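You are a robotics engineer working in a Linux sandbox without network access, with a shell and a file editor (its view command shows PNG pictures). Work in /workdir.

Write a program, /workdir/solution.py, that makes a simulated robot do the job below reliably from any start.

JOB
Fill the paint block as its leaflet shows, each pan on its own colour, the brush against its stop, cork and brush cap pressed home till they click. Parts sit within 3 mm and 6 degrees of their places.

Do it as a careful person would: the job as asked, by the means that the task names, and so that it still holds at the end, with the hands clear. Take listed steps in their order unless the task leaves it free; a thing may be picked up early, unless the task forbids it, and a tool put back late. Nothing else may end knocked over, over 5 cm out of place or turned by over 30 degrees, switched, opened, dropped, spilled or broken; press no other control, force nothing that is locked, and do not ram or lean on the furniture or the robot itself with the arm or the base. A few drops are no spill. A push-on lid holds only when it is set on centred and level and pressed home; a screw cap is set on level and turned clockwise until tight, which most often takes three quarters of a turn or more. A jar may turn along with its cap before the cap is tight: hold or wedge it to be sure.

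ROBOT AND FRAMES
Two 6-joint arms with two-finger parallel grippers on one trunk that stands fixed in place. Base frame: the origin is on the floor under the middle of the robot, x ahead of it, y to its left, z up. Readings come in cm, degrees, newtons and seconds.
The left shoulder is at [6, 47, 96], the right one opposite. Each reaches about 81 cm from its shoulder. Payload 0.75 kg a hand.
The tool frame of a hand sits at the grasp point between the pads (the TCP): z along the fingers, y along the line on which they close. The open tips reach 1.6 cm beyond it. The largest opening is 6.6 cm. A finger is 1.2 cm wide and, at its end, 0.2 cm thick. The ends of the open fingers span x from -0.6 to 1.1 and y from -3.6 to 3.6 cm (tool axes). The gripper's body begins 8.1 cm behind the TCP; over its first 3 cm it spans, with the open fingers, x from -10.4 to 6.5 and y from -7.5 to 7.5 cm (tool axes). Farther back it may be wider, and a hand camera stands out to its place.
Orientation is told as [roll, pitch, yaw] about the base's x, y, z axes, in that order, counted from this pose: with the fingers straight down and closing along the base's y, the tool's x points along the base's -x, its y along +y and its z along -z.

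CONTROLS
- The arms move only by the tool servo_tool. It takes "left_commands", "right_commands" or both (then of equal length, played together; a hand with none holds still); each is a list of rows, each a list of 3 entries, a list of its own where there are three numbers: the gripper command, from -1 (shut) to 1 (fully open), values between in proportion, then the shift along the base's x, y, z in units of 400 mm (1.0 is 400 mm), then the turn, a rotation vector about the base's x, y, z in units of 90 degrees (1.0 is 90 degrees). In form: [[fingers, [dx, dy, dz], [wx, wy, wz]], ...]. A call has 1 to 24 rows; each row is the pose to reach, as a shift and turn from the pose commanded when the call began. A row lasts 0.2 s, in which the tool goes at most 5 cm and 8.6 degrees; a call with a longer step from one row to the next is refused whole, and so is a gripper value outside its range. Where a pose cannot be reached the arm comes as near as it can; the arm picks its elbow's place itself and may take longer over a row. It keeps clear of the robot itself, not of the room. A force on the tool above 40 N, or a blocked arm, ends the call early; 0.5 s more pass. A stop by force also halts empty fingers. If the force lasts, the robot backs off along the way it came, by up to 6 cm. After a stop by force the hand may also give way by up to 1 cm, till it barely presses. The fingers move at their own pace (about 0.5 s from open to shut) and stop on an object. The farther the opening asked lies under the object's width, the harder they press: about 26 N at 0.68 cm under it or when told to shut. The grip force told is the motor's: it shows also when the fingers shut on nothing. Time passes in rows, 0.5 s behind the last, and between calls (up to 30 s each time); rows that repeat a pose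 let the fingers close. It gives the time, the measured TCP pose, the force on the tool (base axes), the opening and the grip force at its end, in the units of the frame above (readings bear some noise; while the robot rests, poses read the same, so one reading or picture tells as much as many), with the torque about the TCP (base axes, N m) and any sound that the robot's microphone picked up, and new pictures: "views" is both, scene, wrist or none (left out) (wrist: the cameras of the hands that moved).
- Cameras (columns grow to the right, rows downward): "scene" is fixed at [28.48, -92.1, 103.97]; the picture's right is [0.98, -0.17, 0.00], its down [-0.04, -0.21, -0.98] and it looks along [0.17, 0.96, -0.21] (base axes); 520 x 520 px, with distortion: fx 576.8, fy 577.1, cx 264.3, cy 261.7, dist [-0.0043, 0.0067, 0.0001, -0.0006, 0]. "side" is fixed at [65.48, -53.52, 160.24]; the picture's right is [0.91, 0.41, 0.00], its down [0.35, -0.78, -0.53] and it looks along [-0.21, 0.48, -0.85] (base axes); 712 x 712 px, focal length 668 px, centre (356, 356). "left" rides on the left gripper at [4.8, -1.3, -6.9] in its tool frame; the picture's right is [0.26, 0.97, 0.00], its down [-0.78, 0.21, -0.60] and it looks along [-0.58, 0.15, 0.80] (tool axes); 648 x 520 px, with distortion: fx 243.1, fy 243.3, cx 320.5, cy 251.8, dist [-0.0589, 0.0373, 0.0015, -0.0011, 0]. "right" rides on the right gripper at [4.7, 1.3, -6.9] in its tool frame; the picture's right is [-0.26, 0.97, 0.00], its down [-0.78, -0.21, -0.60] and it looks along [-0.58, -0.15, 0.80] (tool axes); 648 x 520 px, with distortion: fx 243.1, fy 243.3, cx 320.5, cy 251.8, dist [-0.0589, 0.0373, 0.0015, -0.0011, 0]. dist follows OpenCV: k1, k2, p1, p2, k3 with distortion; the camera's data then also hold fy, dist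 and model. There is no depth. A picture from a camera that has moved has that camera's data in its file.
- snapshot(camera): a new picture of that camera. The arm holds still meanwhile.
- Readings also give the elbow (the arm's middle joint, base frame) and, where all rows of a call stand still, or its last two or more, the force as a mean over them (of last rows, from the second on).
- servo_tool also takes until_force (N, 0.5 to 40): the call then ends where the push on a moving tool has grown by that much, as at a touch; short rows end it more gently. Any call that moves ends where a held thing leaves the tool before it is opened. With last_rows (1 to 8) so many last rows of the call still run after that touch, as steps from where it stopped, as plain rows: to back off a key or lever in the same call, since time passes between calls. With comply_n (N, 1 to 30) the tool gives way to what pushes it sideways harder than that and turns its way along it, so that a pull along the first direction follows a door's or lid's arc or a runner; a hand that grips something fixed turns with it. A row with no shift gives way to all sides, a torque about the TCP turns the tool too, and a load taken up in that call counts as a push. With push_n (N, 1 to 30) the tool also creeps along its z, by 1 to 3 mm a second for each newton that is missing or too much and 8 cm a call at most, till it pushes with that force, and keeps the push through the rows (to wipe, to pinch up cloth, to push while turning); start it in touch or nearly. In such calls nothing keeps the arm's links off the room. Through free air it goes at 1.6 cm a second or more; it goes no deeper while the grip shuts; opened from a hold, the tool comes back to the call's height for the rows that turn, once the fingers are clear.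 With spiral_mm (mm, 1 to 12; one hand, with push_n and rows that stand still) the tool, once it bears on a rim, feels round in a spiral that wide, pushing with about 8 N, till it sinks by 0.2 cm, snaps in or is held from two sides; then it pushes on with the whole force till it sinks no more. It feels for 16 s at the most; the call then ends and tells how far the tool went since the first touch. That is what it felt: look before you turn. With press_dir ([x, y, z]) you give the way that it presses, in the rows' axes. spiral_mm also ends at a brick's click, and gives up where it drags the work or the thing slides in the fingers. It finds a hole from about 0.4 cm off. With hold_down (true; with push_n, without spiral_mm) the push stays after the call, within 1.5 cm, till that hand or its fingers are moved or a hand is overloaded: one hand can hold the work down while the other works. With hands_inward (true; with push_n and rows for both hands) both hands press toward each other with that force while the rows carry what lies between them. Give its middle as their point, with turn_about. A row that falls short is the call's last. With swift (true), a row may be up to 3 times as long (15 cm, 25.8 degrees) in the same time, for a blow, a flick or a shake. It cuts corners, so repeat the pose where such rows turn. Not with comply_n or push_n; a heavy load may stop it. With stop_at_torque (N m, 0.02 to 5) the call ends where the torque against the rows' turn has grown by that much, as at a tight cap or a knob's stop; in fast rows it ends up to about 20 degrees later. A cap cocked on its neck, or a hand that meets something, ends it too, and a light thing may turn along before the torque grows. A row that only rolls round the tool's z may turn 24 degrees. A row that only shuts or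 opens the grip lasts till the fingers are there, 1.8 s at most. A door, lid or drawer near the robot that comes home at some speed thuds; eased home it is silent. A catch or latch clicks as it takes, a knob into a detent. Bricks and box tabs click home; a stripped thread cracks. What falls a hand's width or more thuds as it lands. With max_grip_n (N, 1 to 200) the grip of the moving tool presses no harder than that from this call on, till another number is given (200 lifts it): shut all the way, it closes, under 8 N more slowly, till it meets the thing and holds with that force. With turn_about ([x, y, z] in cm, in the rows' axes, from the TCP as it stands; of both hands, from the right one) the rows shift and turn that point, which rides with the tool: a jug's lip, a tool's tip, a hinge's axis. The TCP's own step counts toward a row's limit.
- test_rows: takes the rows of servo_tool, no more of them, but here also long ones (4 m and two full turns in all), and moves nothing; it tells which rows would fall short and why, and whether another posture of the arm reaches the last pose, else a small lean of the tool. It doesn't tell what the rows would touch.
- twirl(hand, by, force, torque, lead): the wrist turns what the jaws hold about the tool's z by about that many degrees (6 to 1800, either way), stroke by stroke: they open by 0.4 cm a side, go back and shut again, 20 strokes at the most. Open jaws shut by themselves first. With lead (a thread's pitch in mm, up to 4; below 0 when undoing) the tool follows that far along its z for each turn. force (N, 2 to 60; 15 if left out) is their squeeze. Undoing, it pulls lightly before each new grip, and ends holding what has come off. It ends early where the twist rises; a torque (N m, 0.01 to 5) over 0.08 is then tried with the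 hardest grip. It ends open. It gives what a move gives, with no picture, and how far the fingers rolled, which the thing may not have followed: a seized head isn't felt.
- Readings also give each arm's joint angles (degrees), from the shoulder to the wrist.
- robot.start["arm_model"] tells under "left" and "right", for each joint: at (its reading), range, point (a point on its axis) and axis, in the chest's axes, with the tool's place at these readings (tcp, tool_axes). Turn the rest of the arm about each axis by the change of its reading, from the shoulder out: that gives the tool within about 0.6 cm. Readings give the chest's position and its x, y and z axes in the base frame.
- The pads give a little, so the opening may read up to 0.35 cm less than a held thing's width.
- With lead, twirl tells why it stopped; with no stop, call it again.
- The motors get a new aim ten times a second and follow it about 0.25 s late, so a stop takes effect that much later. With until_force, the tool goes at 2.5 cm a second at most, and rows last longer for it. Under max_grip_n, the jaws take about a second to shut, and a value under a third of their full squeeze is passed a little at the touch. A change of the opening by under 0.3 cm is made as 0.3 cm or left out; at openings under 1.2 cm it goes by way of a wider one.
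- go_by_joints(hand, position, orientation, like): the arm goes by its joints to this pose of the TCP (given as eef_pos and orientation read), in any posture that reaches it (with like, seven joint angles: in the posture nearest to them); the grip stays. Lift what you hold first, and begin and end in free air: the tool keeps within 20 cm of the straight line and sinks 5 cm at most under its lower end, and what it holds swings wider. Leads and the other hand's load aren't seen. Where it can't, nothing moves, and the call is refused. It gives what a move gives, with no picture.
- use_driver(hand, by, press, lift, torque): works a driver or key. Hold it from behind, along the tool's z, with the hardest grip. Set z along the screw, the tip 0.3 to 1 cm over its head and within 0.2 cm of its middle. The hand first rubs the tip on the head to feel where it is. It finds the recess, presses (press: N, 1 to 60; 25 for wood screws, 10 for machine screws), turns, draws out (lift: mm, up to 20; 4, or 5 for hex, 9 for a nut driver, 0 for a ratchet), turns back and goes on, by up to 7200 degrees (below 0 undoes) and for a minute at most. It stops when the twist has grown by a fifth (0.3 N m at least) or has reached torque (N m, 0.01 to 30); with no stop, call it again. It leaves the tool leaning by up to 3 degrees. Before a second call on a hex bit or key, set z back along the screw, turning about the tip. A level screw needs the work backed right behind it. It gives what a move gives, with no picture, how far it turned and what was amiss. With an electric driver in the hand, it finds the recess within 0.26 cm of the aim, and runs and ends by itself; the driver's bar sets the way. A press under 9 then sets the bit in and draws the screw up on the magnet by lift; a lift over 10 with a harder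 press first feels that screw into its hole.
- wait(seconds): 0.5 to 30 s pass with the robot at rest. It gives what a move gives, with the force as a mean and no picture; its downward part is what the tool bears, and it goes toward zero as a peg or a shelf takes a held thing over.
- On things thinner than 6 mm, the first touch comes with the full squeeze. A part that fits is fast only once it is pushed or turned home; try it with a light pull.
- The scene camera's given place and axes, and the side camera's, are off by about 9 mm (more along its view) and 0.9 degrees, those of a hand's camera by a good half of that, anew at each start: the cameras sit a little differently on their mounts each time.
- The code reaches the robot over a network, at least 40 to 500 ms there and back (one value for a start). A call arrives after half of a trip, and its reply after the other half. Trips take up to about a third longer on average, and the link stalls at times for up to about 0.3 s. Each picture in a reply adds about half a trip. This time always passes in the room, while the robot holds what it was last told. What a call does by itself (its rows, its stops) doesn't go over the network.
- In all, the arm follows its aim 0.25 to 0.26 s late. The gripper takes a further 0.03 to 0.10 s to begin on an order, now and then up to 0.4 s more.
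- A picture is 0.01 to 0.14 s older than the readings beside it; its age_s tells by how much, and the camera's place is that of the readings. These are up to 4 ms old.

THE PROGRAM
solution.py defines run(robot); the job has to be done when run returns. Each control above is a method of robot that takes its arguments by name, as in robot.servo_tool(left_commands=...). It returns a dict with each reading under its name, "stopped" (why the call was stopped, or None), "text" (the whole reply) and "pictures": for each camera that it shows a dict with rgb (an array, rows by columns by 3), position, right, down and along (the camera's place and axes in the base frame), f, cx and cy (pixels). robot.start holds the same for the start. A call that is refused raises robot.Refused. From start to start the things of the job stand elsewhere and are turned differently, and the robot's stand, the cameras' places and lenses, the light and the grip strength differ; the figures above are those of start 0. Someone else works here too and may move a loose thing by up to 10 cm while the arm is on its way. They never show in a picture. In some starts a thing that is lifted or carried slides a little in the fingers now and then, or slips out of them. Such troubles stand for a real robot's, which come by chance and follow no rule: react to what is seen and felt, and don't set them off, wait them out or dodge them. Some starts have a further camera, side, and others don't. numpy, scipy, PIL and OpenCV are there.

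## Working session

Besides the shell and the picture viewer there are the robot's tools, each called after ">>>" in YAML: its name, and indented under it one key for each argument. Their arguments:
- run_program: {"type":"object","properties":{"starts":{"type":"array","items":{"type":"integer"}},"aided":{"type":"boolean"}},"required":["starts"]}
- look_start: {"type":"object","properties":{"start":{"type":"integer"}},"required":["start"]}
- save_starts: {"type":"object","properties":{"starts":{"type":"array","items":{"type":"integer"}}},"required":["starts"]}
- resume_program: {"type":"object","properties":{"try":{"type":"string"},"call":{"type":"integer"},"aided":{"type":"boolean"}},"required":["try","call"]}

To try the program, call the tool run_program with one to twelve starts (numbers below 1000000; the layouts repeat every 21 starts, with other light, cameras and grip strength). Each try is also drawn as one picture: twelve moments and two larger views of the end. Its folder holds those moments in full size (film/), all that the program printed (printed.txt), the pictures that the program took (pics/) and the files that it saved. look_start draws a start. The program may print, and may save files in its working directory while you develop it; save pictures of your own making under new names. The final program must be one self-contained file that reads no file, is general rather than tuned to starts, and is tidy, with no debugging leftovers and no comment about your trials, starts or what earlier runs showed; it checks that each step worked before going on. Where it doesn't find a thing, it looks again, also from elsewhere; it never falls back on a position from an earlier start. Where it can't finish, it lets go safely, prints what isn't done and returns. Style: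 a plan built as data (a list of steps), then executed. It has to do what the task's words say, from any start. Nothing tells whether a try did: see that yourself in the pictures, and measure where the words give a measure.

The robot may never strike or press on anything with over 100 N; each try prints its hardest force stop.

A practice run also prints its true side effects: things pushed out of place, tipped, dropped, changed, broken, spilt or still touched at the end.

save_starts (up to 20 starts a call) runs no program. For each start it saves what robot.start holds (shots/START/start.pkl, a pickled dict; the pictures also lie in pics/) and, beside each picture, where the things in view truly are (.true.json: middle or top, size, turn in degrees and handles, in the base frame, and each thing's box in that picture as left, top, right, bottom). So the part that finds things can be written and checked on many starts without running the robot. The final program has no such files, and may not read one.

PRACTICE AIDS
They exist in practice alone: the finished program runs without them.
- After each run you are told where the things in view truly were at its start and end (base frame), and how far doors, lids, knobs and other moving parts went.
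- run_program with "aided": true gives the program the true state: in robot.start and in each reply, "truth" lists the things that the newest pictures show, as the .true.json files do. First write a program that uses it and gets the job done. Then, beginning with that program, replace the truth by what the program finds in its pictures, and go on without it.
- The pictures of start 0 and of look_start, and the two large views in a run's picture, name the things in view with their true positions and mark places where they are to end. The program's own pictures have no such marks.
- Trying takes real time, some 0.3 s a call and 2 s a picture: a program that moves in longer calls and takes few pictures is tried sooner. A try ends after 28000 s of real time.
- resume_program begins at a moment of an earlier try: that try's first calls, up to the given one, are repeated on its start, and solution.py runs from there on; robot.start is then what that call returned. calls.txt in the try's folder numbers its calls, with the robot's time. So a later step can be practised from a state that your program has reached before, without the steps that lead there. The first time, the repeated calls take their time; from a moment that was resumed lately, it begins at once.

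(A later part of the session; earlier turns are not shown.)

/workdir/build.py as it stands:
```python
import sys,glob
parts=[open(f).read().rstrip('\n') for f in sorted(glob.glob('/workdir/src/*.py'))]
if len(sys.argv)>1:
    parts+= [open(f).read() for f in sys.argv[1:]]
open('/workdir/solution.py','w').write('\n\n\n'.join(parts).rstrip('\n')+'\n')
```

>>> run_program:
  starts: [154,157,166,167,168,169,170,171,172,173,174,175]

```text
start 154: the program ran to its end; ended at 666 s after 263 calls; force stops 0; side effects: none; picture: runs/041_start154/film.png
truly, at the start (base frame, cm): paint block middle [58.7, -8.3, 75.3], turned -88.0 degrees; yellow paint pan middle [54.1, 14.6, 74.8], turned 52.0 degrees; orange paint pan middle [64.6, 18.4, 74.8], turned -153.0 degrees; red paint pan middle [38.7, 7.5, 74.8], turned -99.0 degrees; pink paint pan middle [58.3, 7.7, 74.8], turned -97.0 degrees; purple paint pan middle [42.4, 25.3, 74.8], turned -36.0 degrees; blue paint pan middle [65.3, 12.3, 74.8], turned -145.0 degrees; green paint pan middle [49.3, 5.8, 74.8], turned 170.0 degrees; brown paint pan middle [41.3, 15.2, 74.8], turned 133.0 degrees; black paint pan middle [46.7, 17.2, 74.8], turned -108.0 degrees; teal water pot middle [45.3, -16.0, 76.1], turned -71.0 degrees; white mixing dish middle [42.2, -4.2, 74.9], turned 63.0 degrees; pocket brush middle [41.1, -26.3, 75.2], turned 16.0 degrees; cork stopper middle [53.8, -42.1, 75.1], turned 69.0 degrees; brass brush cap middle [52.4, -29.2, 74.6], turned -10.0 degrees; brush rest middle [40.7, -24.9, 74.6], turned -74.0 degrees
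truly, at the end (base frame, cm): paint block middle [46.1, 1.3, 75.3], turned -90.0 degrees; yellow paint pan middle [51.6, 8.5, 75.7], turned 46.0 degrees; orange paint pan middle [51.6, 4.1, 75.7], turned -170.0 degrees; red paint pan middle [51.7, -0.2, 75.7], turned -65.0 degrees; pink paint pan middle [47.2, 8.5, 75.7], turned -105.0 degrees; purple paint pan middle [47.2, 4.1, 75.7], turned -33.0 degrees; blue paint pan middle [47.2, -0.3, 75.7], turned -166.0 degrees; green paint pan middle [42.9, 8.5, 75.7], turned 176.0 degrees; brown paint pan middle [42.9, 4.1, 75.7], turned 125.0 degrees; black paint pan middle [42.8, -0.3, 75.7], turned -125.0 degrees; teal water pot middle [51.1, -5.3, 77.0], turned -66.0 degrees; white mixing dish middle [44.5, -5.4, 75.8], turned 77.0 degrees; pocket brush middle [39.4, 1.6, 76.2], turned 0.0 degrees; cork stopper middle [51.1, -5.3, 79.3], turned 99.0 degrees; brass brush cap middle [39.4, -3.3, 76.2], turned -180.0 degrees; iris leaf quill middle [28.2, 44.3, 75.2], turned 0.0 degrees
the paint block is filled

start 157: the program ran to its end; ended at 669 s after 251 calls; force stops 0; side effects: none; picture: runs/041_start157/film.png
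truly, at the start (base frame, cm): paint block middle [56.2, -17.0, 75.3], turned -90.0 degrees; yellow paint pan middle [49.1, 1.8, 74.8], turned -93.0 degrees; orange paint pan middle [62.2, 8.1, 74.8], turned -170.0 degrees; red paint pan middle [41.8, -16.4, 74.8], turned -170.0 degrees; pink paint pan middle [62.4, -1.4, 74.8], turned -123.0 degrees; purple paint pan middle [47.8, 15.6, 74.8], turned -140.0 degrees; blue paint pan middle [55.2, 1.6, 74.8], turned -166.0 degrees; green paint pan middle [42.7, -6.2, 74.8], turned 37.0 degrees; brown paint pan middle [44.1, 8.9, 74.8], turned -115.0 degrees; black paint pan middle [56.3, 12.9, 74.8], turned -102.0 degrees; teal water pot middle [52.8, -34.1, 76.1], turned 2.0 degrees; white mixing dish middle [54.3, -42.0, 74.9], turned -128.0 degrees; pocket brush middle [42.2, -26.1, 75.2], turned 16.0 degrees; cork stopper middle [62.8, -32.0, 75.1], turned -25.0 degrees; brass brush cap middle [51.9, -52.3, 74.6], turned 158.0 degrees; brush rest middle [41.9, -24.6, 74.6], turned -74.0 degrees
truly, at the end (base frame, cm): paint block middle [54.3, -17.0, 75.3], turned -91.0 degrees; yellow paint pan middle [60.1, -9.8, 75.7], turned -97.0 degrees; orange paint pan middle [59.9, -14.3, 75.7], turned 171.0 degrees; red paint pan middle [59.9, -18.7, 75.7], turned 178.0 degrees; pink paint pan middle [55.6, -9.7, 75.7], turned -95.0 degrees; purple paint pan middle [55.5, -14.1, 75.7], turned -146.0 degrees; blue paint pan middle [55.4, -18.6, 75.7], turned 180.0 degrees; green paint pan middle [51.2, -9.7, 75.7], turned 30.0 degrees; brown paint pan middle [51.2, -14.1, 75.7], turned -125.0 degrees; black paint pan middle [51.0, -18.5, 75.7], turned -136.0 degrees; teal water pot middle [59.2, -23.6, 77.0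], turned 10.0 degrees; white mixing dish middle [52.5, -23.6, 75.8], turned -68.0 degrees; pocket brush middle [47.6, -16.6, 76.2], turned 178.0 degrees; cork stopper middle [59.2, -23.6, 79.3], turned -18.0 degrees; brass brush cap middle [47.5, -21.4, 76.2], turned 178.0 degrees; iris leaf quill middle [28.2, 34.3, 75.2], turned 0.0 degrees
the paint block is filled

start 166: the program ran to its end; ended at 549 s after 218 calls; force stops 0; side effects: none; picture: runs/041_start166/film.png
truly, at the start (base frame, cm): paint block middle [51.0, -1.6, 75.3], turned -98.0 degrees; yellow paint pan middle [59.6, 24.1, 74.8], turned -2.0 degrees; orange paint pan middle [49.3, 20.4, 74.8], turned 118.0 degrees; red paint pan middle [42.1, 13.9, 74.8], turned 10.0 degrees; pink paint pan middle [57.9, 14.4, 74.8], turned -93.0 degrees; purple paint pan middle [43.2, 19.8, 74.8], turned 132.0 degrees; blue paint pan middle [54.9, 21.2, 74.8], turned -89.0 degrees; green paint pan middle [51.6, 14.2, 74.8], turned 7.0 degrees; brown paint pan middle [40.0, 27.0, 74.8], turned -21.0 degrees; black paint pan middle [58.8, 30.3, 74.8], turned -40.0 degrees; teal water pot middle [50.0, -39.1, 76.1], turned -60.0 degrees; white mixing dish middle [55.7, -18.4, 74.9], turned 152.0 degrees; pocket brush middle [41.0, -22.5, 75.2], turned 10.0 degrees; cork stopper middle [61.2, -34.0, 75.1], turned 155.0 degrees; brass brush cap middle [53.0, -27.1, 74.6], turned -53.0 degrees; brush rest middle [40.8, -21.0, 74.6], turned -80.0 degrees
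truly, at the end (base frame, cm): paint block middle [45.2, 2.5, 75.3], turned -98.0 degrees; yellow paint pan middle [51.7, 8.8, 75.7], turned 0.0 degrees; orange paint pan middle [51.1, 4.5, 75.7], turned 106.0 degrees; red paint pan middle [50.5, 0.1, 75.7], turned 25.0 degrees; pink paint pan middle [47.4, 9.5, 75.7], turned -114.0 degrees; purple paint pan middle [46.8, 5.1, 75.7], turned 122.0 degrees; blue paint pan middle [46.1, 0.7, 75.7], turned -111.0 degrees; green paint pan middle [43.0, 10.1, 75.7], turned 10.0 degrees; brown paint pan middle [42.4, 5.7, 75.7], turned -41.0 degrees; black paint pan middle [41.8, 1.4, 75.7], turned -95.0 degrees; teal water pot middle [49.2, -4.8, 77.0], turned -26.0 degrees; white mixing dish middle [42.6, -3.8, 75.8], turned -178.0 degrees; pocket brush middle [38.6, 3.7, 76.2], turned -8.0 degrees; cork stopper middle [49.2, -4.8, 79.3], turned -174.0 degrees; brass brush cap middle [37.9, -1.1, 76.2], turned 172.0 degrees; iris leaf quill middle [28.2, 49.3, 75.2], turned 0.0 degrees
the paint block is filled

start 167: the program ran to its end; ended at 654 s after 243 calls; force stops 0; side effects: none; picture: runs/041_start167/film.png
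truly, at the start (base frame, cm): paint block middle [56.2, -7.0, 75.3], turned -90.0 degrees; yellow paint pan middle [45.0, 9.4, 74.8], turned -75.0 degrees; orange paint pan middle [57.6, 20.0, 74.8], turned -93.0 degrees; red paint pan middle [37.6, -7.1, 74.8], turned -178.0 degrees; pink paint pan middle [62.2, 9.8, 74.8], turned -109.0 degrees; purple paint pan middle [44.5, 20.5, 74.8], turned 137.0 degrees; blue paint pan middle [63.8, 17.8, 74.8], turned -129.0 degrees; green paint pan middle [56.0, 9.0, 74.8], turned 164.0 degrees; brown paint pan middle [42.2, 3.3, 74.8], turned -102.0 degrees; black paint pan middle [47.5, 14.9, 74.8], turned -118.0 degrees; teal water pot middle [66.1, -38.3, 76.1], turned -123.0 degrees; white mixing dish middle [60.7, -27.6, 74.9], turned 40.0 degrees; pocket brush middle [40.2, -21.0, 75.2], turned -11.0 degrees; cork stopper middle [40.6, -33.6, 75.1], turned 60.0 degrees; brass brush cap middle [50.4, -38.0, 74.6], turned -146.0 degrees; brush rest middle [40.6, -19.5, 74.6], turned -101.0 degrees
truly, at the end (base frame, cm): paint block middle [46.3, -0.8, 75.3], turned -92.0 degrees; yellow paint pan middle [52.1, 6.2, 75.7], turned -73.0 degrees; orange paint pan middle [52.0, 1.7, 75.7], turned -110.0 degrees; red paint pan middle [51.9, -2.7, 75.7], turned 164.0 degrees; pink paint pan middle [47.8, 6.3, 75.7], turned -121.0 degrees; purple paint pan middle [47.6, 1.9, 75.7], turned 124.0 degrees; blue paint pan middle [47.5, -2.4, 75.7], turned -153.0 degrees; green paint pan middle [43.3, 6.5, 75.7], turned 153.0 degrees; brown paint pan middle [43.2, 2.0, 75.7], turned -103.0 degrees; black paint pan middle [43.1, -2.3, 75.7], turned -134.0 degrees; teal water pot middle [51.0, -7.6, 77.0], turned -89.0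 degrees; white mixing dish middle [44.5, -7.4, 75.8], turned 65.0 degrees; pocket brush middle [39.6, -0.3, 76.2], turned -2.0 degrees; cork stopper middle [51.0, -7.6, 79.3], turned 82.0 degrees; brass brush cap middle [39.4, -5.1, 76.2], turned 178.0 degrees; iris leaf quill middle [28.2, 44.3, 75.2], turned 0.0 degrees
the paint block is filled

start 168: the program ran to its end; ended at 706 s after 251 calls; force stops 0; side effects: none; picture: runs/041_start168/film.png
truly, at the start (base frame, cm): paint block middle [55.0, -7.1, 75.3], turned -98.0 degrees; yellow paint pan middle [53.0, 24.3, 74.8], turned 145.0 degrees; orange paint pan middle [52.5, 17.6, 74.8], turned -84.0 degrees; red paint pan middle [39.5, -6.5, 74.8], turned 55.0 degrees; pink paint pan middle [62.1, 12.1, 74.8], turned -113.0 degrees; purple paint pan middle [40.6, 25.5, 74.8], turned -78.0 degrees; blue paint pan middle [60.5, 17.3, 74.8], turned 82.0 degrees; green paint pan middle [55.3, 8.4, 74.8], turned -90.0 degrees; brown paint pan middle [40.7, 12.9, 74.8], turned -21.0 degrees; black paint pan middle [42.4, 19.0, 74.8], turned -140.0 degrees; teal water pot middle [50.3, -43.4, 76.1], turned 66.0 degrees; white mixing dish middle [58.3, -32.1, 74.9], turned 167.0 degrees; pocket brush middle [40.9, -18.4, 75.2], turned -4.0 degrees; cork stopper middle [39.7, -30.3, 75.1], turned -80.0 degrees; brass brush cap middle [52.0, -22.1, 74.6], turned -27.0 degrees; brush rest middle [41.1, -16.9, 74.6], turned -94.0 degrees
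truly, at the end (base frame, cm): paint block middle [45.9, 2.0, 75.3], turned -100.0 degrees; yellow paint pan middle [52.7, 8.1, 75.7], turned 131.0 degrees; orange paint pan middle [52.0, 3.8, 75.7], turned -95.0 degrees; red paint pan middle [51.1, -0.5, 75.7], turned 71.0 degrees; pink paint pan middle [48.4, 8.9, 75.7], turned -122.0 degrees; purple paint pan middle [47.6, 4.5, 75.7], turned -102.0 degrees; blue paint pan middle [46.8, 0.2, 75.7], turned 62.0 degrees; green paint pan middle [44.1, 9.6, 75.7], turned -106.0 degrees; brown paint pan middle [43.3, 5.3, 75.7], turned -24.0 degrees; black paint pan middle [42.5, 0.9, 75.7], turned -154.0 degrees; teal water pot middle [49.7, -5.3, 77.0], turned 95.0 degrees; white mixing dish middle [43.2, -4.3, 75.8], turned -158.0 degrees; pocket brush middle [39.4, 3.5, 76.2], turned -11.0 degrees; cork stopper middle [49.7, -5.3, 79.3], turned -61.0 degrees; brass brush cap middle [38.5, -1.3, 76.2], turned -11.0 degrees; iris leaf quill middle [28.2, 44.3, 75.2], turned 0.0 degrees
the paint block is filled

start 169: the program ran to its end; ended at 606 s after 226 calls; force stops 0; side effects: none; picture: runs/041_start169/film.png
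truly, at the start (base frame, cm): paint block middle [56.9, 0.4, 75.3], turned -91.0 degrees; yellow paint pan middle [55.4, 24.9, 74.8], turned 116.0 degrees; orange paint pan middle [58.1, 34.0, 74.8], turned -97.0 degrees; red paint pan middle [49.6, 23.9, 74.8], turned 52.0 degrees; pink paint pan middle [60.8, 17.4, 74.8], turned -88.0 degrees; purple paint pan middle [41.8, 34.5, 74.8], turned 74.0 degrees; blue paint pan middle [67.2, 28.4, 74.8], turned -102.0 degrees; green paint pan middle [39.3, 9.0, 74.8], turned -91.0 degrees; brown paint pan middle [43.4, 15.4, 74.8], turned 12.0 degrees; black paint pan middle [46.9, 32.5, 74.8], turned -91.0 degrees; teal water pot middle [63.7, -16.7, 76.1], turned 148.0 degrees; white mixing dish middle [68.2, -27.1, 74.9], turned -29.0 degrees; pocket brush middle [42.3, -16.7, 75.2], turned -14.0 degrees; cork stopper middle [43.3, -28.5, 75.1], turned 99.0 degrees; brass brush cap middle [51.5, -15.1, 74.6], turned 65.0 degrees; raw ink stick middle [44.7, -49.5, 74.6], turned -95.0 degrees
truly, at the end (base frame, cm): paint block middle [46.0, 2.5, 75.3], turned -91.0 degrees; yellow paint pan middle [51.7, 9.5, 75.7], turned 100.0 degrees; orange paint pan middle [51.6, 5.1, 75.7], turned -126.0 degrees; red paint pan middle [51.5, 0.8, 75.7], turned 34.0 degrees; pink paint pan middle [47.3, 9.6, 75.7], turned -103.0 degrees; purple paint pan middle [47.2, 5.3, 75.7], turned 48.0 degrees; blue paint pan middle [47.1, 0.9, 75.7], turned -130.0 degrees; green paint pan middle [42.9, 9.8, 75.7], turned -88.0 degrees; brown paint pan middle [42.9, 5.4, 75.7], turned 3.0 degrees; black paint pan middle [42.7, 1.0, 75.7], turned -114.0 degrees; teal water pot middle [50.7, -4.3, 77.0], turned 164.0 degrees; white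 mixing dish middle [44.2, -4.2, 75.8], turned -9.0 degrees; pocket brush middle [39.2, 2.9, 76.2], turned -2.0 degrees; cork stopper middle [50.7, -4.3, 79.3], turned 117.0 degrees; brass brush cap middle [39.1, -1.9, 76.2], turned -2.0 degrees; iris leaf quill middle [28.2, 54.3, 75.2], turned 0.0 degrees
the paint block is filled

start 170: the program ran to its end; ended at 694 s after 223 calls; force stops 0; side effects: none; picture: runs/041_start170/film.png
truly, at the start (base frame, cm): paint block middle [54.9, 2.8, 75.3], turned -97.0 degrees; yellow paint pan middle [64.8, 24.3, 74.8], turned -123.0 degrees; orange paint pan middle [58.7, 31.1, 74.8], turned -81.0 degrees; red paint pan middle [59.4, 16.9, 74.8], turned -11.0 degrees; pink paint pan middle [64.6, 17.5, 74.8], turned -90.0 degrees; purple paint pan middle [40.1, 30.2, 74.8], turned -93.0 degrees; blue paint pan middle [53.2, 27.2, 74.8], turned -100.0 degrees; green paint pan middle [52.2, 17.9, 74.8], turned -171.0 degrees; brown paint pan middle [39.8, 14.4, 74.8], turned -54.0 degrees; black paint pan middle [40.6, 21.2, 74.8], turned 78.0 degrees; teal water pot middle [41.2, 4.5, 76.1], turned -1.0 degrees; white mixing dish middle [54.1, -17.1, 74.9], turned -109.0 degrees; pocket brush middle [45.2, -17.3, 75.2], turned 28.0 degrees; cork stopper middle [60.9, -28.6, 75.1], turned 19.0 degrees; brass brush cap middle [43.7, -28.1, 74.6], turned -133.0 degrees; brush rest middle [44.6, -16.0, 74.6], turned -62.0 degrees
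truly, at the end (base frame, cm): paint block middle [46.0, 0.6, 75.3], turned -96.0 degrees; yellow paint pan middle [52.4, 7.1, 75.7], turned -143.0 degrees; orange paint pan middle [51.9, 2.8, 75.7], turned -107.0 degrees; red paint pan middle [51.5, -1.6, 75.7], turned -30.0 degrees; pink paint pan middle [48.0, 7.6, 75.7], turned -105.0 degrees; purple paint pan middle [47.5, 3.2, 75.7], turned -111.0 degrees; blue paint pan middle [47.1, -1.1, 75.7], turned -127.0 degrees; green paint pan middle [43.6, 8.1, 75.7], turned 166.0 degrees; brown paint pan middle [43.2, 3.7, 75.7], turned -59.0 degrees; black paint pan middle [42.7, -0.7, 75.7], turned 64.0 degrees; teal water pot middle [50.3, -6.5, 77.0], turned -9.0 degrees; white mixing dish middle [43.7, -5.7, 75.8], turned -83.0 degrees; pocket brush middle [39.4, 1.6, 76.2], turned -7.0 degrees; cork stopper middle [50.3, -6.5, 79.3], turned 43.0 degrees; brass brush cap middle [38.8, -3.2, 76.2], turned 173.0 degrees; iris leaf quill middle [28.2, 54.4, 75.2], turned 0.0 degrees
the paint block is filled

start 171: the program ran to its end; ended at 734 s after 241 calls; force stops 0; side effects: none; picture: runs/041_start171/film.png
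truly, at the start (base frame, cm): paint block middle [58.6, 0.6, 75.3], turned -89.0 degrees; yellow paint pan middle [59.8, 15.7, 74.8], turned -81.0 degrees; orange paint pan middle [70.7, 32.8, 74.8], turned 2.0 degrees; red paint pan middle [46.3, 17.6, 74.8], turned -179.0 degrees; pink paint pan middle [64.5, 24.1, 74.8], turned -60.0 degrees; purple paint pan middle [51.2, 26.4, 74.8], turned -25.0 degrees; blue paint pan middle [45.9, 27.1, 74.8], turned -108.0 degrees; green paint pan middle [44.9, 11.4, 74.8], turned -71.0 degrees; brown paint pan middle [41.1, 22.2, 74.8], turned 85.0 degrees; black paint pan middle [51.2, 35.9, 74.8], turned 8.0 degrees; teal water pot middle [43.3, 4.9, 76.1], turned 142.0 degrees; white mixing dish middle [47.4, -30.8, 74.9], turned 108.0 degrees; pocket brush middle [42.0, -18.1, 75.2], turned 12.0 degrees; cork stopper middle [61.5, -31.4, 75.1], turned 61.0 degrees; brass brush cap middle [57.1, -16.9, 74.6], turned -35.0 degrees; brush rest middle [41.7, -16.7, 74.6], turned -78.0 degrees
truly, at the end (base frame, cm): paint block middle [46.2, 4.5, 75.3], turned -89.0 degrees; yellow paint pan middle [51.7, 11.8, 75.7], turned -83.0 degrees; orange paint pan middle [51.8, 7.3, 75.7], turned -17.0 degrees; red paint pan middle [51.9, 3.0, 75.7], turned 172.0 degrees; pink paint pan middle [47.3, 11.7, 75.7], turned -70.0 degrees; purple paint pan middle [47.4, 7.3, 75.7], turned -45.0 degrees; blue paint pan middle [47.5, 2.9, 75.7], turned -129.0 degrees; green paint pan middle [42.9, 11.6, 75.7], turned -63.0 degrees; brown paint pan middle [43.0, 7.3, 75.7], turned 72.0 degrees; black paint pan middle [43.1, 2.9, 75.7], turned -38.0 degrees; teal water pot middle [51.3, -2.1, 77.0], turned 131.0 degrees; white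 mixing dish middle [44.8, -2.1, 75.8], turned 145.0 degrees; pocket brush middle [39.5, 4.6, 76.2], turned 0.0 degrees; cork stopper middle [51.3, -2.1, 79.3], turned 90.0 degrees; brass brush cap middle [39.5, -0.2, 76.2], turned -180.0 degrees; pine needle quill middle [35.8, 54.3, 75.2], turned 0.0 degrees
the paint block is filled

start 172: the program ran to its end; ended at 572 s after 219 calls; force stops 0; side effects: none; picture: runs/041_start172/film.png
truly, at the start (base frame, cm): paint block middle [58.5, 3.7, 75.3], turned -87.0 degrees; yellow paint pan middle [63.5, 23.6, 74.8], turned 157.0 degrees; orange paint pan middle [62.1, 31.2, 74.8], turned -144.0 degrees; red paint pan middle [43.9, 15.6, 74.8], turned -120.0 degrees; pink paint pan middle [63.4, 18.0, 74.8], turned -171.0 degrees; purple paint pan middle [46.9, 21.5, 74.8], turned -95.0 degrees; blue paint pan middle [57.8, 24.5, 74.8], turned -110.0 degrees; green paint pan middle [52.1, 20.0, 74.8], turned -77.0 degrees; brown paint pan middle [44.7, 34.6, 74.8], turned -112.0 degrees; black paint pan middle [44.9, 26.9, 74.8], turned -88.0 degrees; teal water pot middle [59.5, -13.2, 76.1], turned -162.0 degrees; white mixing dish middle [43.0, 0.8, 74.9], turned 124.0 degrees; pocket brush middle [49.3, -14.7, 75.2], turned 25.0 degrees; cork stopper middle [63.8, -23.6, 75.1], turned -171.0 degrees; brass brush cap middle [40.6, -27.3, 74.6], turned 156.0 degrees; brush rest middle [48.7, -13.3, 74.6], turned -65.0 degrees
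truly, at the end (base frame, cm): paint block middle [45.9, 2.8, 75.3], turned -87.0 degrees; yellow paint pan middle [51.0, 10.3, 75.7], turned 140.0 degrees; orange paint pan middle [51.3, 5.9, 75.7], turned -171.0 degrees; red paint pan middle [51.5, 1.5, 75.7], turned -125.0 degrees; pink paint pan middle [46.6, 10.0, 75.7], turned 173.0 degrees; purple paint pan middle [46.9, 5.7, 75.7], turned -108.0 degrees; blue paint pan middle [47.1, 1.3, 75.7], turned -134.0 degrees; green paint pan middle [42.2, 9.8, 75.7], turned -83.0 degrees; brown paint pan middle [42.5, 5.4, 75.7], turned -143.0 degrees; black paint pan middle [42.8, 1.0, 75.7], turned -103.0 degrees; teal water pot middle [51.3, -3.6, 77.0], turned -150.0 degrees; white mixing dish middle [44.8, -4.0, 75.8], turned 110.0 degrees; pocket brush middle [39.2, 2.7, 76.2], turned 3.0 degrees; cork stopper middle [51.3, -3.6, 79.3], turned -149.0 degrees; brass brush cap middle [39.4, -2.1, 76.2], turned -177.0 degrees; pine needle quill middle [35.8, 54.3, 75.2], turned 0.0 degrees
the paint block is filled

start 173: the program ran to its end; ended at 650 s after 241 calls; force stops 0; side effects: none; picture: runs/041_start173/film.png
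truly, at the start (base frame, cm): paint block middle [59.5, -2.5, 75.3], turned -89.0 degrees; yellow paint pan middle [59.3, 22.0, 74.8], turned -91.0 degrees; orange paint pan middle [72.3, 27.2, 74.8], turned -58.0 degrees; red paint pan middle [41.8, -1.6, 74.8], turned -8.0 degrees; pink paint pan middle [61.0, 13.3, 74.8], turned -91.0 degrees; purple paint pan middle [40.5, 23.2, 74.8], turned 104.0 degrees; blue paint pan middle [53.2, 19.8, 74.8], turned -150.0 degrees; green paint pan middle [53.6, 11.5, 74.8], turned -94.0 degrees; brown paint pan middle [43.1, 8.4, 74.8], turned -126.0 degrees; black paint pan middle [49.1, 29.0, 74.8], turned 35.0 degrees; teal water pot middle [41.5, -9.4, 76.1], turned -144.0 degrees; white mixing dish middle [54.6, -39.8, 74.9], turned -52.0 degrees; pocket brush middle [56.4, -27.8, 75.2], turned -2.0 degrees; cork stopper middle [71.5, -29.3, 75.1], turned -162.0 degrees; brass brush cap middle [44.5, -32.2, 74.6], turned -47.0 degrees; iris leaf quill middle [39.6, 49.4, 75.2], turned 0.0 degrees
truly, at the end (base frame, cm): paint block middle [46.5, -1.5, 75.3], turned -90.0 degrees; yellow paint pan middle [52.1, 5.7, 75.7], turned -108.0 degrees; orange paint pan middle [52.1, 1.3, 75.7], turned -86.0 degrees; red paint pan middle [52.1, -3.1, 75.7], turned -16.0 degrees; pink paint pan middle [47.8, 5.7, 75.7], turned -105.0 degrees; purple paint pan middle [47.8, 1.3, 75.7], turned 90.0 degrees; blue paint pan middle [47.8, -3.1, 75.7], turned -171.0 degrees; green paint pan middle [43.4, 5.6, 75.7], turned -106.0 degrees; brown paint pan middle [43.3, 1.3, 75.7], turned -132.0 degrees; black paint pan middle [43.4, -3.2, 75.7], turned 3.0 degrees; teal water pot middle [51.5, -8.2, 77.0], turned -152.0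 degrees; white mixing dish middle [45.0, -8.1, 75.8], turned -16.0 degrees; pocket brush middle [39.8, -1.2, 76.2], turned 0.0 degrees; cork stopper middle [51.5, -8.2, 79.3], turned -137.0 degrees; brass brush cap middle [39.8, -6.0, 76.2], turned 180.0 degrees; flax quill middle [32.2, 49.4, 75.2], turned 180.0 degrees
the paint block is filled

start 174: the program ran to its end; ended at 699 s after 237 calls; force stops 0; side effects: none; picture: runs/041_start174/film.png
truly, at the start (base frame, cm): paint block middle [57.5, -6.6, 75.3], turned -92.0 degrees; yellow paint pan middle [50.8, 16.2, 74.8], turned -64.0 degrees; orange paint pan middle [58.6, 23.5, 74.8], turned -120.0 degrees; red paint pan middle [45.3, 15.8, 74.8], turned -175.0 degrees; pink paint pan middle [60.4, 7.5, 74.8], turned -96.0 degrees; purple paint pan middle [45.6, 25.5, 74.8], turned -51.0 degrees; blue paint pan middle [63.7, 17.2, 74.8], turned -69.0 degrees; green paint pan middle [42.7, 5.9, 74.8], turned -99.0 degrees; brown paint pan middle [37.7, 16.5, 74.8], turned -75.0 degrees; black paint pan middle [53.0, 24.6, 74.8], turned -21.0 degrees; teal water pot middle [66.2, -36.6, 76.1], turned -1.0 degrees; white mixing dish middle [40.7, -10.6, 74.9], turned 5.0 degrees; pocket brush middle [41.1, -23.1, 75.2], turned 9.0 degrees; cork stopper middle [53.8, -24.4, 75.1], turned 29.0 degrees; brass brush cap middle [46.1, -33.2, 74.6], turned -140.0 degrees; brush rest middle [40.9, -21.7, 74.6], turned -81.0 degrees
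truly, at the end (base frame, cm): paint block middle [46.0, 1.6, 75.3], turned -94.0 degrees; yellow paint pan middle [52.2, 8.3, 75.7], turned -68.0 degrees; orange paint pan middle [51.7, 4.0, 75.7], turned -139.0 degrees; red paint pan middle [51.5, -0.4, 75.7], turned -173.0 degrees; pink paint pan middle [47.7, 8.7, 75.7], turned -105.0 degrees; purple paint pan middle [47.5, 4.2, 75.7], turned -69.0 degrees; blue paint pan middle [47.1, -0.1, 75.7], turned -91.0 degrees; green paint pan middle [43.3, 8.9, 75.7], turned -96.0 degrees; brown paint pan middle [43.0, 4.5, 75.7], turned -79.0 degrees; black paint pan middle [42.7, 0.1, 75.7], turned -47.0 degrees; teal water pot middle [50.6, -5.4, 77.0], turned 33.0 degrees; white mixing dish middle [43.9, -4.9, 75.8], turned 36.0 degrees; pocket brush middle [39.3, 2.3, 76.2], turned -5.0 degrees; cork stopper middle [50.6, -5.4, 79.3], turned 50.0 degrees; brass brush cap middle [39.0, -2.5, 76.2], turned 176.0 degrees; flax quill middle [32.2, 44.4, 75.2], turned 180.0 degrees
the paint block is filled

start 175: the program ran to its end; ended at 654 s after 254 calls; force stops 0; side effects: none; picture: runs/041_start175/film.png
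truly, at the start (base frame, cm): paint block middle [58.7, -8.3, 75.3], turned -88.0 degrees; yellow paint pan middle [54.1, 14.6, 74.8], turned 52.0 degrees; orange paint pan middle [64.6, 18.4, 74.8], turned -153.0 degrees; red paint pan middle [38.7, 7.5, 74.8], turned -99.0 degrees; pink paint pan middle [58.3, 7.7, 74.8], turned -97.0 degrees; purple paint pan middle [42.4, 25.3, 74.8], turned -36.0 degrees; blue paint pan middle [65.3, 12.3, 74.8], turned -145.0 degrees; green paint pan middle [49.3, 5.8, 74.8], turned 170.0 degrees; brown paint pan middle [41.3, 15.2, 74.8], turned 133.0 degrees; black paint pan middle [46.7, 17.2, 74.8], turned -108.0 degrees; teal water pot middle [45.3, -16.0, 76.1], turned -71.0 degrees; white mixing dish middle [42.2, -4.2, 74.9], turned 63.0 degrees; pocket brush middle [41.1, -26.3, 75.2], turned 16.0 degrees; cork stopper middle [53.8, -42.1, 75.1], turned 69.0 degrees; brass brush cap middle [52.4, -29.2, 74.6], turned -10.0 degrees; brush rest middle [40.7, -24.9, 74.6], turned -74.0 degrees
truly, at the end (base frame, cm): paint block middle [45.9, 1.4, 75.3], turned -90.0 degrees; yellow paint pan middle [51.4, 8.6, 75.7], turned 46.0 degrees; orange paint pan middle [51.5, 4.1, 75.7], turned -170.0 degrees; red paint pan middle [51.5, -0.2, 75.7], turned -64.0 degrees; pink paint pan middle [47.1, 8.6, 75.7], turned -104.0 degrees; purple paint pan middle [47.1, 4.1, 75.7], turned -32.0 degrees; blue paint pan middle [47.1, -0.3, 75.7], turned -164.0 degrees; green paint pan middle [42.6, 8.6, 75.7], turned 167.0 degrees; brown paint pan middle [42.7, 4.2, 75.7], turned 124.0 degrees; black paint pan middle [42.7, -0.3, 75.7], turned -125.0 degrees; teal water pot middle [51.0, -5.2, 77.0], turned -66.0 degrees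; white mixing dish middle [44.3, -5.2, 75.8], turned 70.0 degrees; pocket brush middle [39.2, 1.6, 76.2], turned 0.0 degrees; cork stopper middle [51.0, -5.2, 79.3], turned 106.0 degrees; brass brush cap middle [39.2, -3.2, 76.2], turned 180.0 degrees; iris leaf quill middle [28.2, 44.3, 75.2], turned 0.0 degrees
the paint block is filled
```

```bash
cd /workdir && cp -r src src_v8 && python build.py && awk 'length>120' src/*.py | head; wc -l solution.py; grep -n "dev_log\|open(\|DEV" solution.py | head; cp solution.py solution_042.py; cat judge.py; ls runs | tail -15
```

```text
2500 solution.py
import numpy as np,sys
# block x y yaw | yellow orange red pink purple blue green brown black pot dish brush cork cap (x y)
H=[(-7.2,5.6),(-2.8,5.6),(1.6,5.6),(-7.2,1.2),(-2.8,1.2),(1.6,1.2),(-7.2,-3.2),(-2.8,-3.2),(1.6,-3.2),(6.6,5),(6.6,-1.6),(-.3,-6.7),(6.6,5),(4.5,-6.7)]
H=np.array(H)@[1,1j]
for l in sys.stdin:
    v=np.array(l.split(),float)
    if not len(v):continue
    P=v[4:].reshape(-1,2)@[1,1j];b=v[1]+1j*v[2]
    a=min(np.radians(v[3]+np.arange(-.5,.51,.05)),key=lambda a:(abs((P-b)*np.exp(-1j*a)-H)**2).sum())
    d=(P-b)*np.exp(-1j*a)-H
    print(int(v[0]),'worst %.2f'%abs(d).max(),'brush',np.round(d[11],2),'cap',np.round(d[13],2),'brush-cap %.2f'%abs(P[11]-P[13]))
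039_start165
040_start154
040_start157
041_start154
041_start157
041_start166
041_start167
041_start168
041_start169
041_start170
041_start171
041_start172
041_start173
041_start174
041_start175
```

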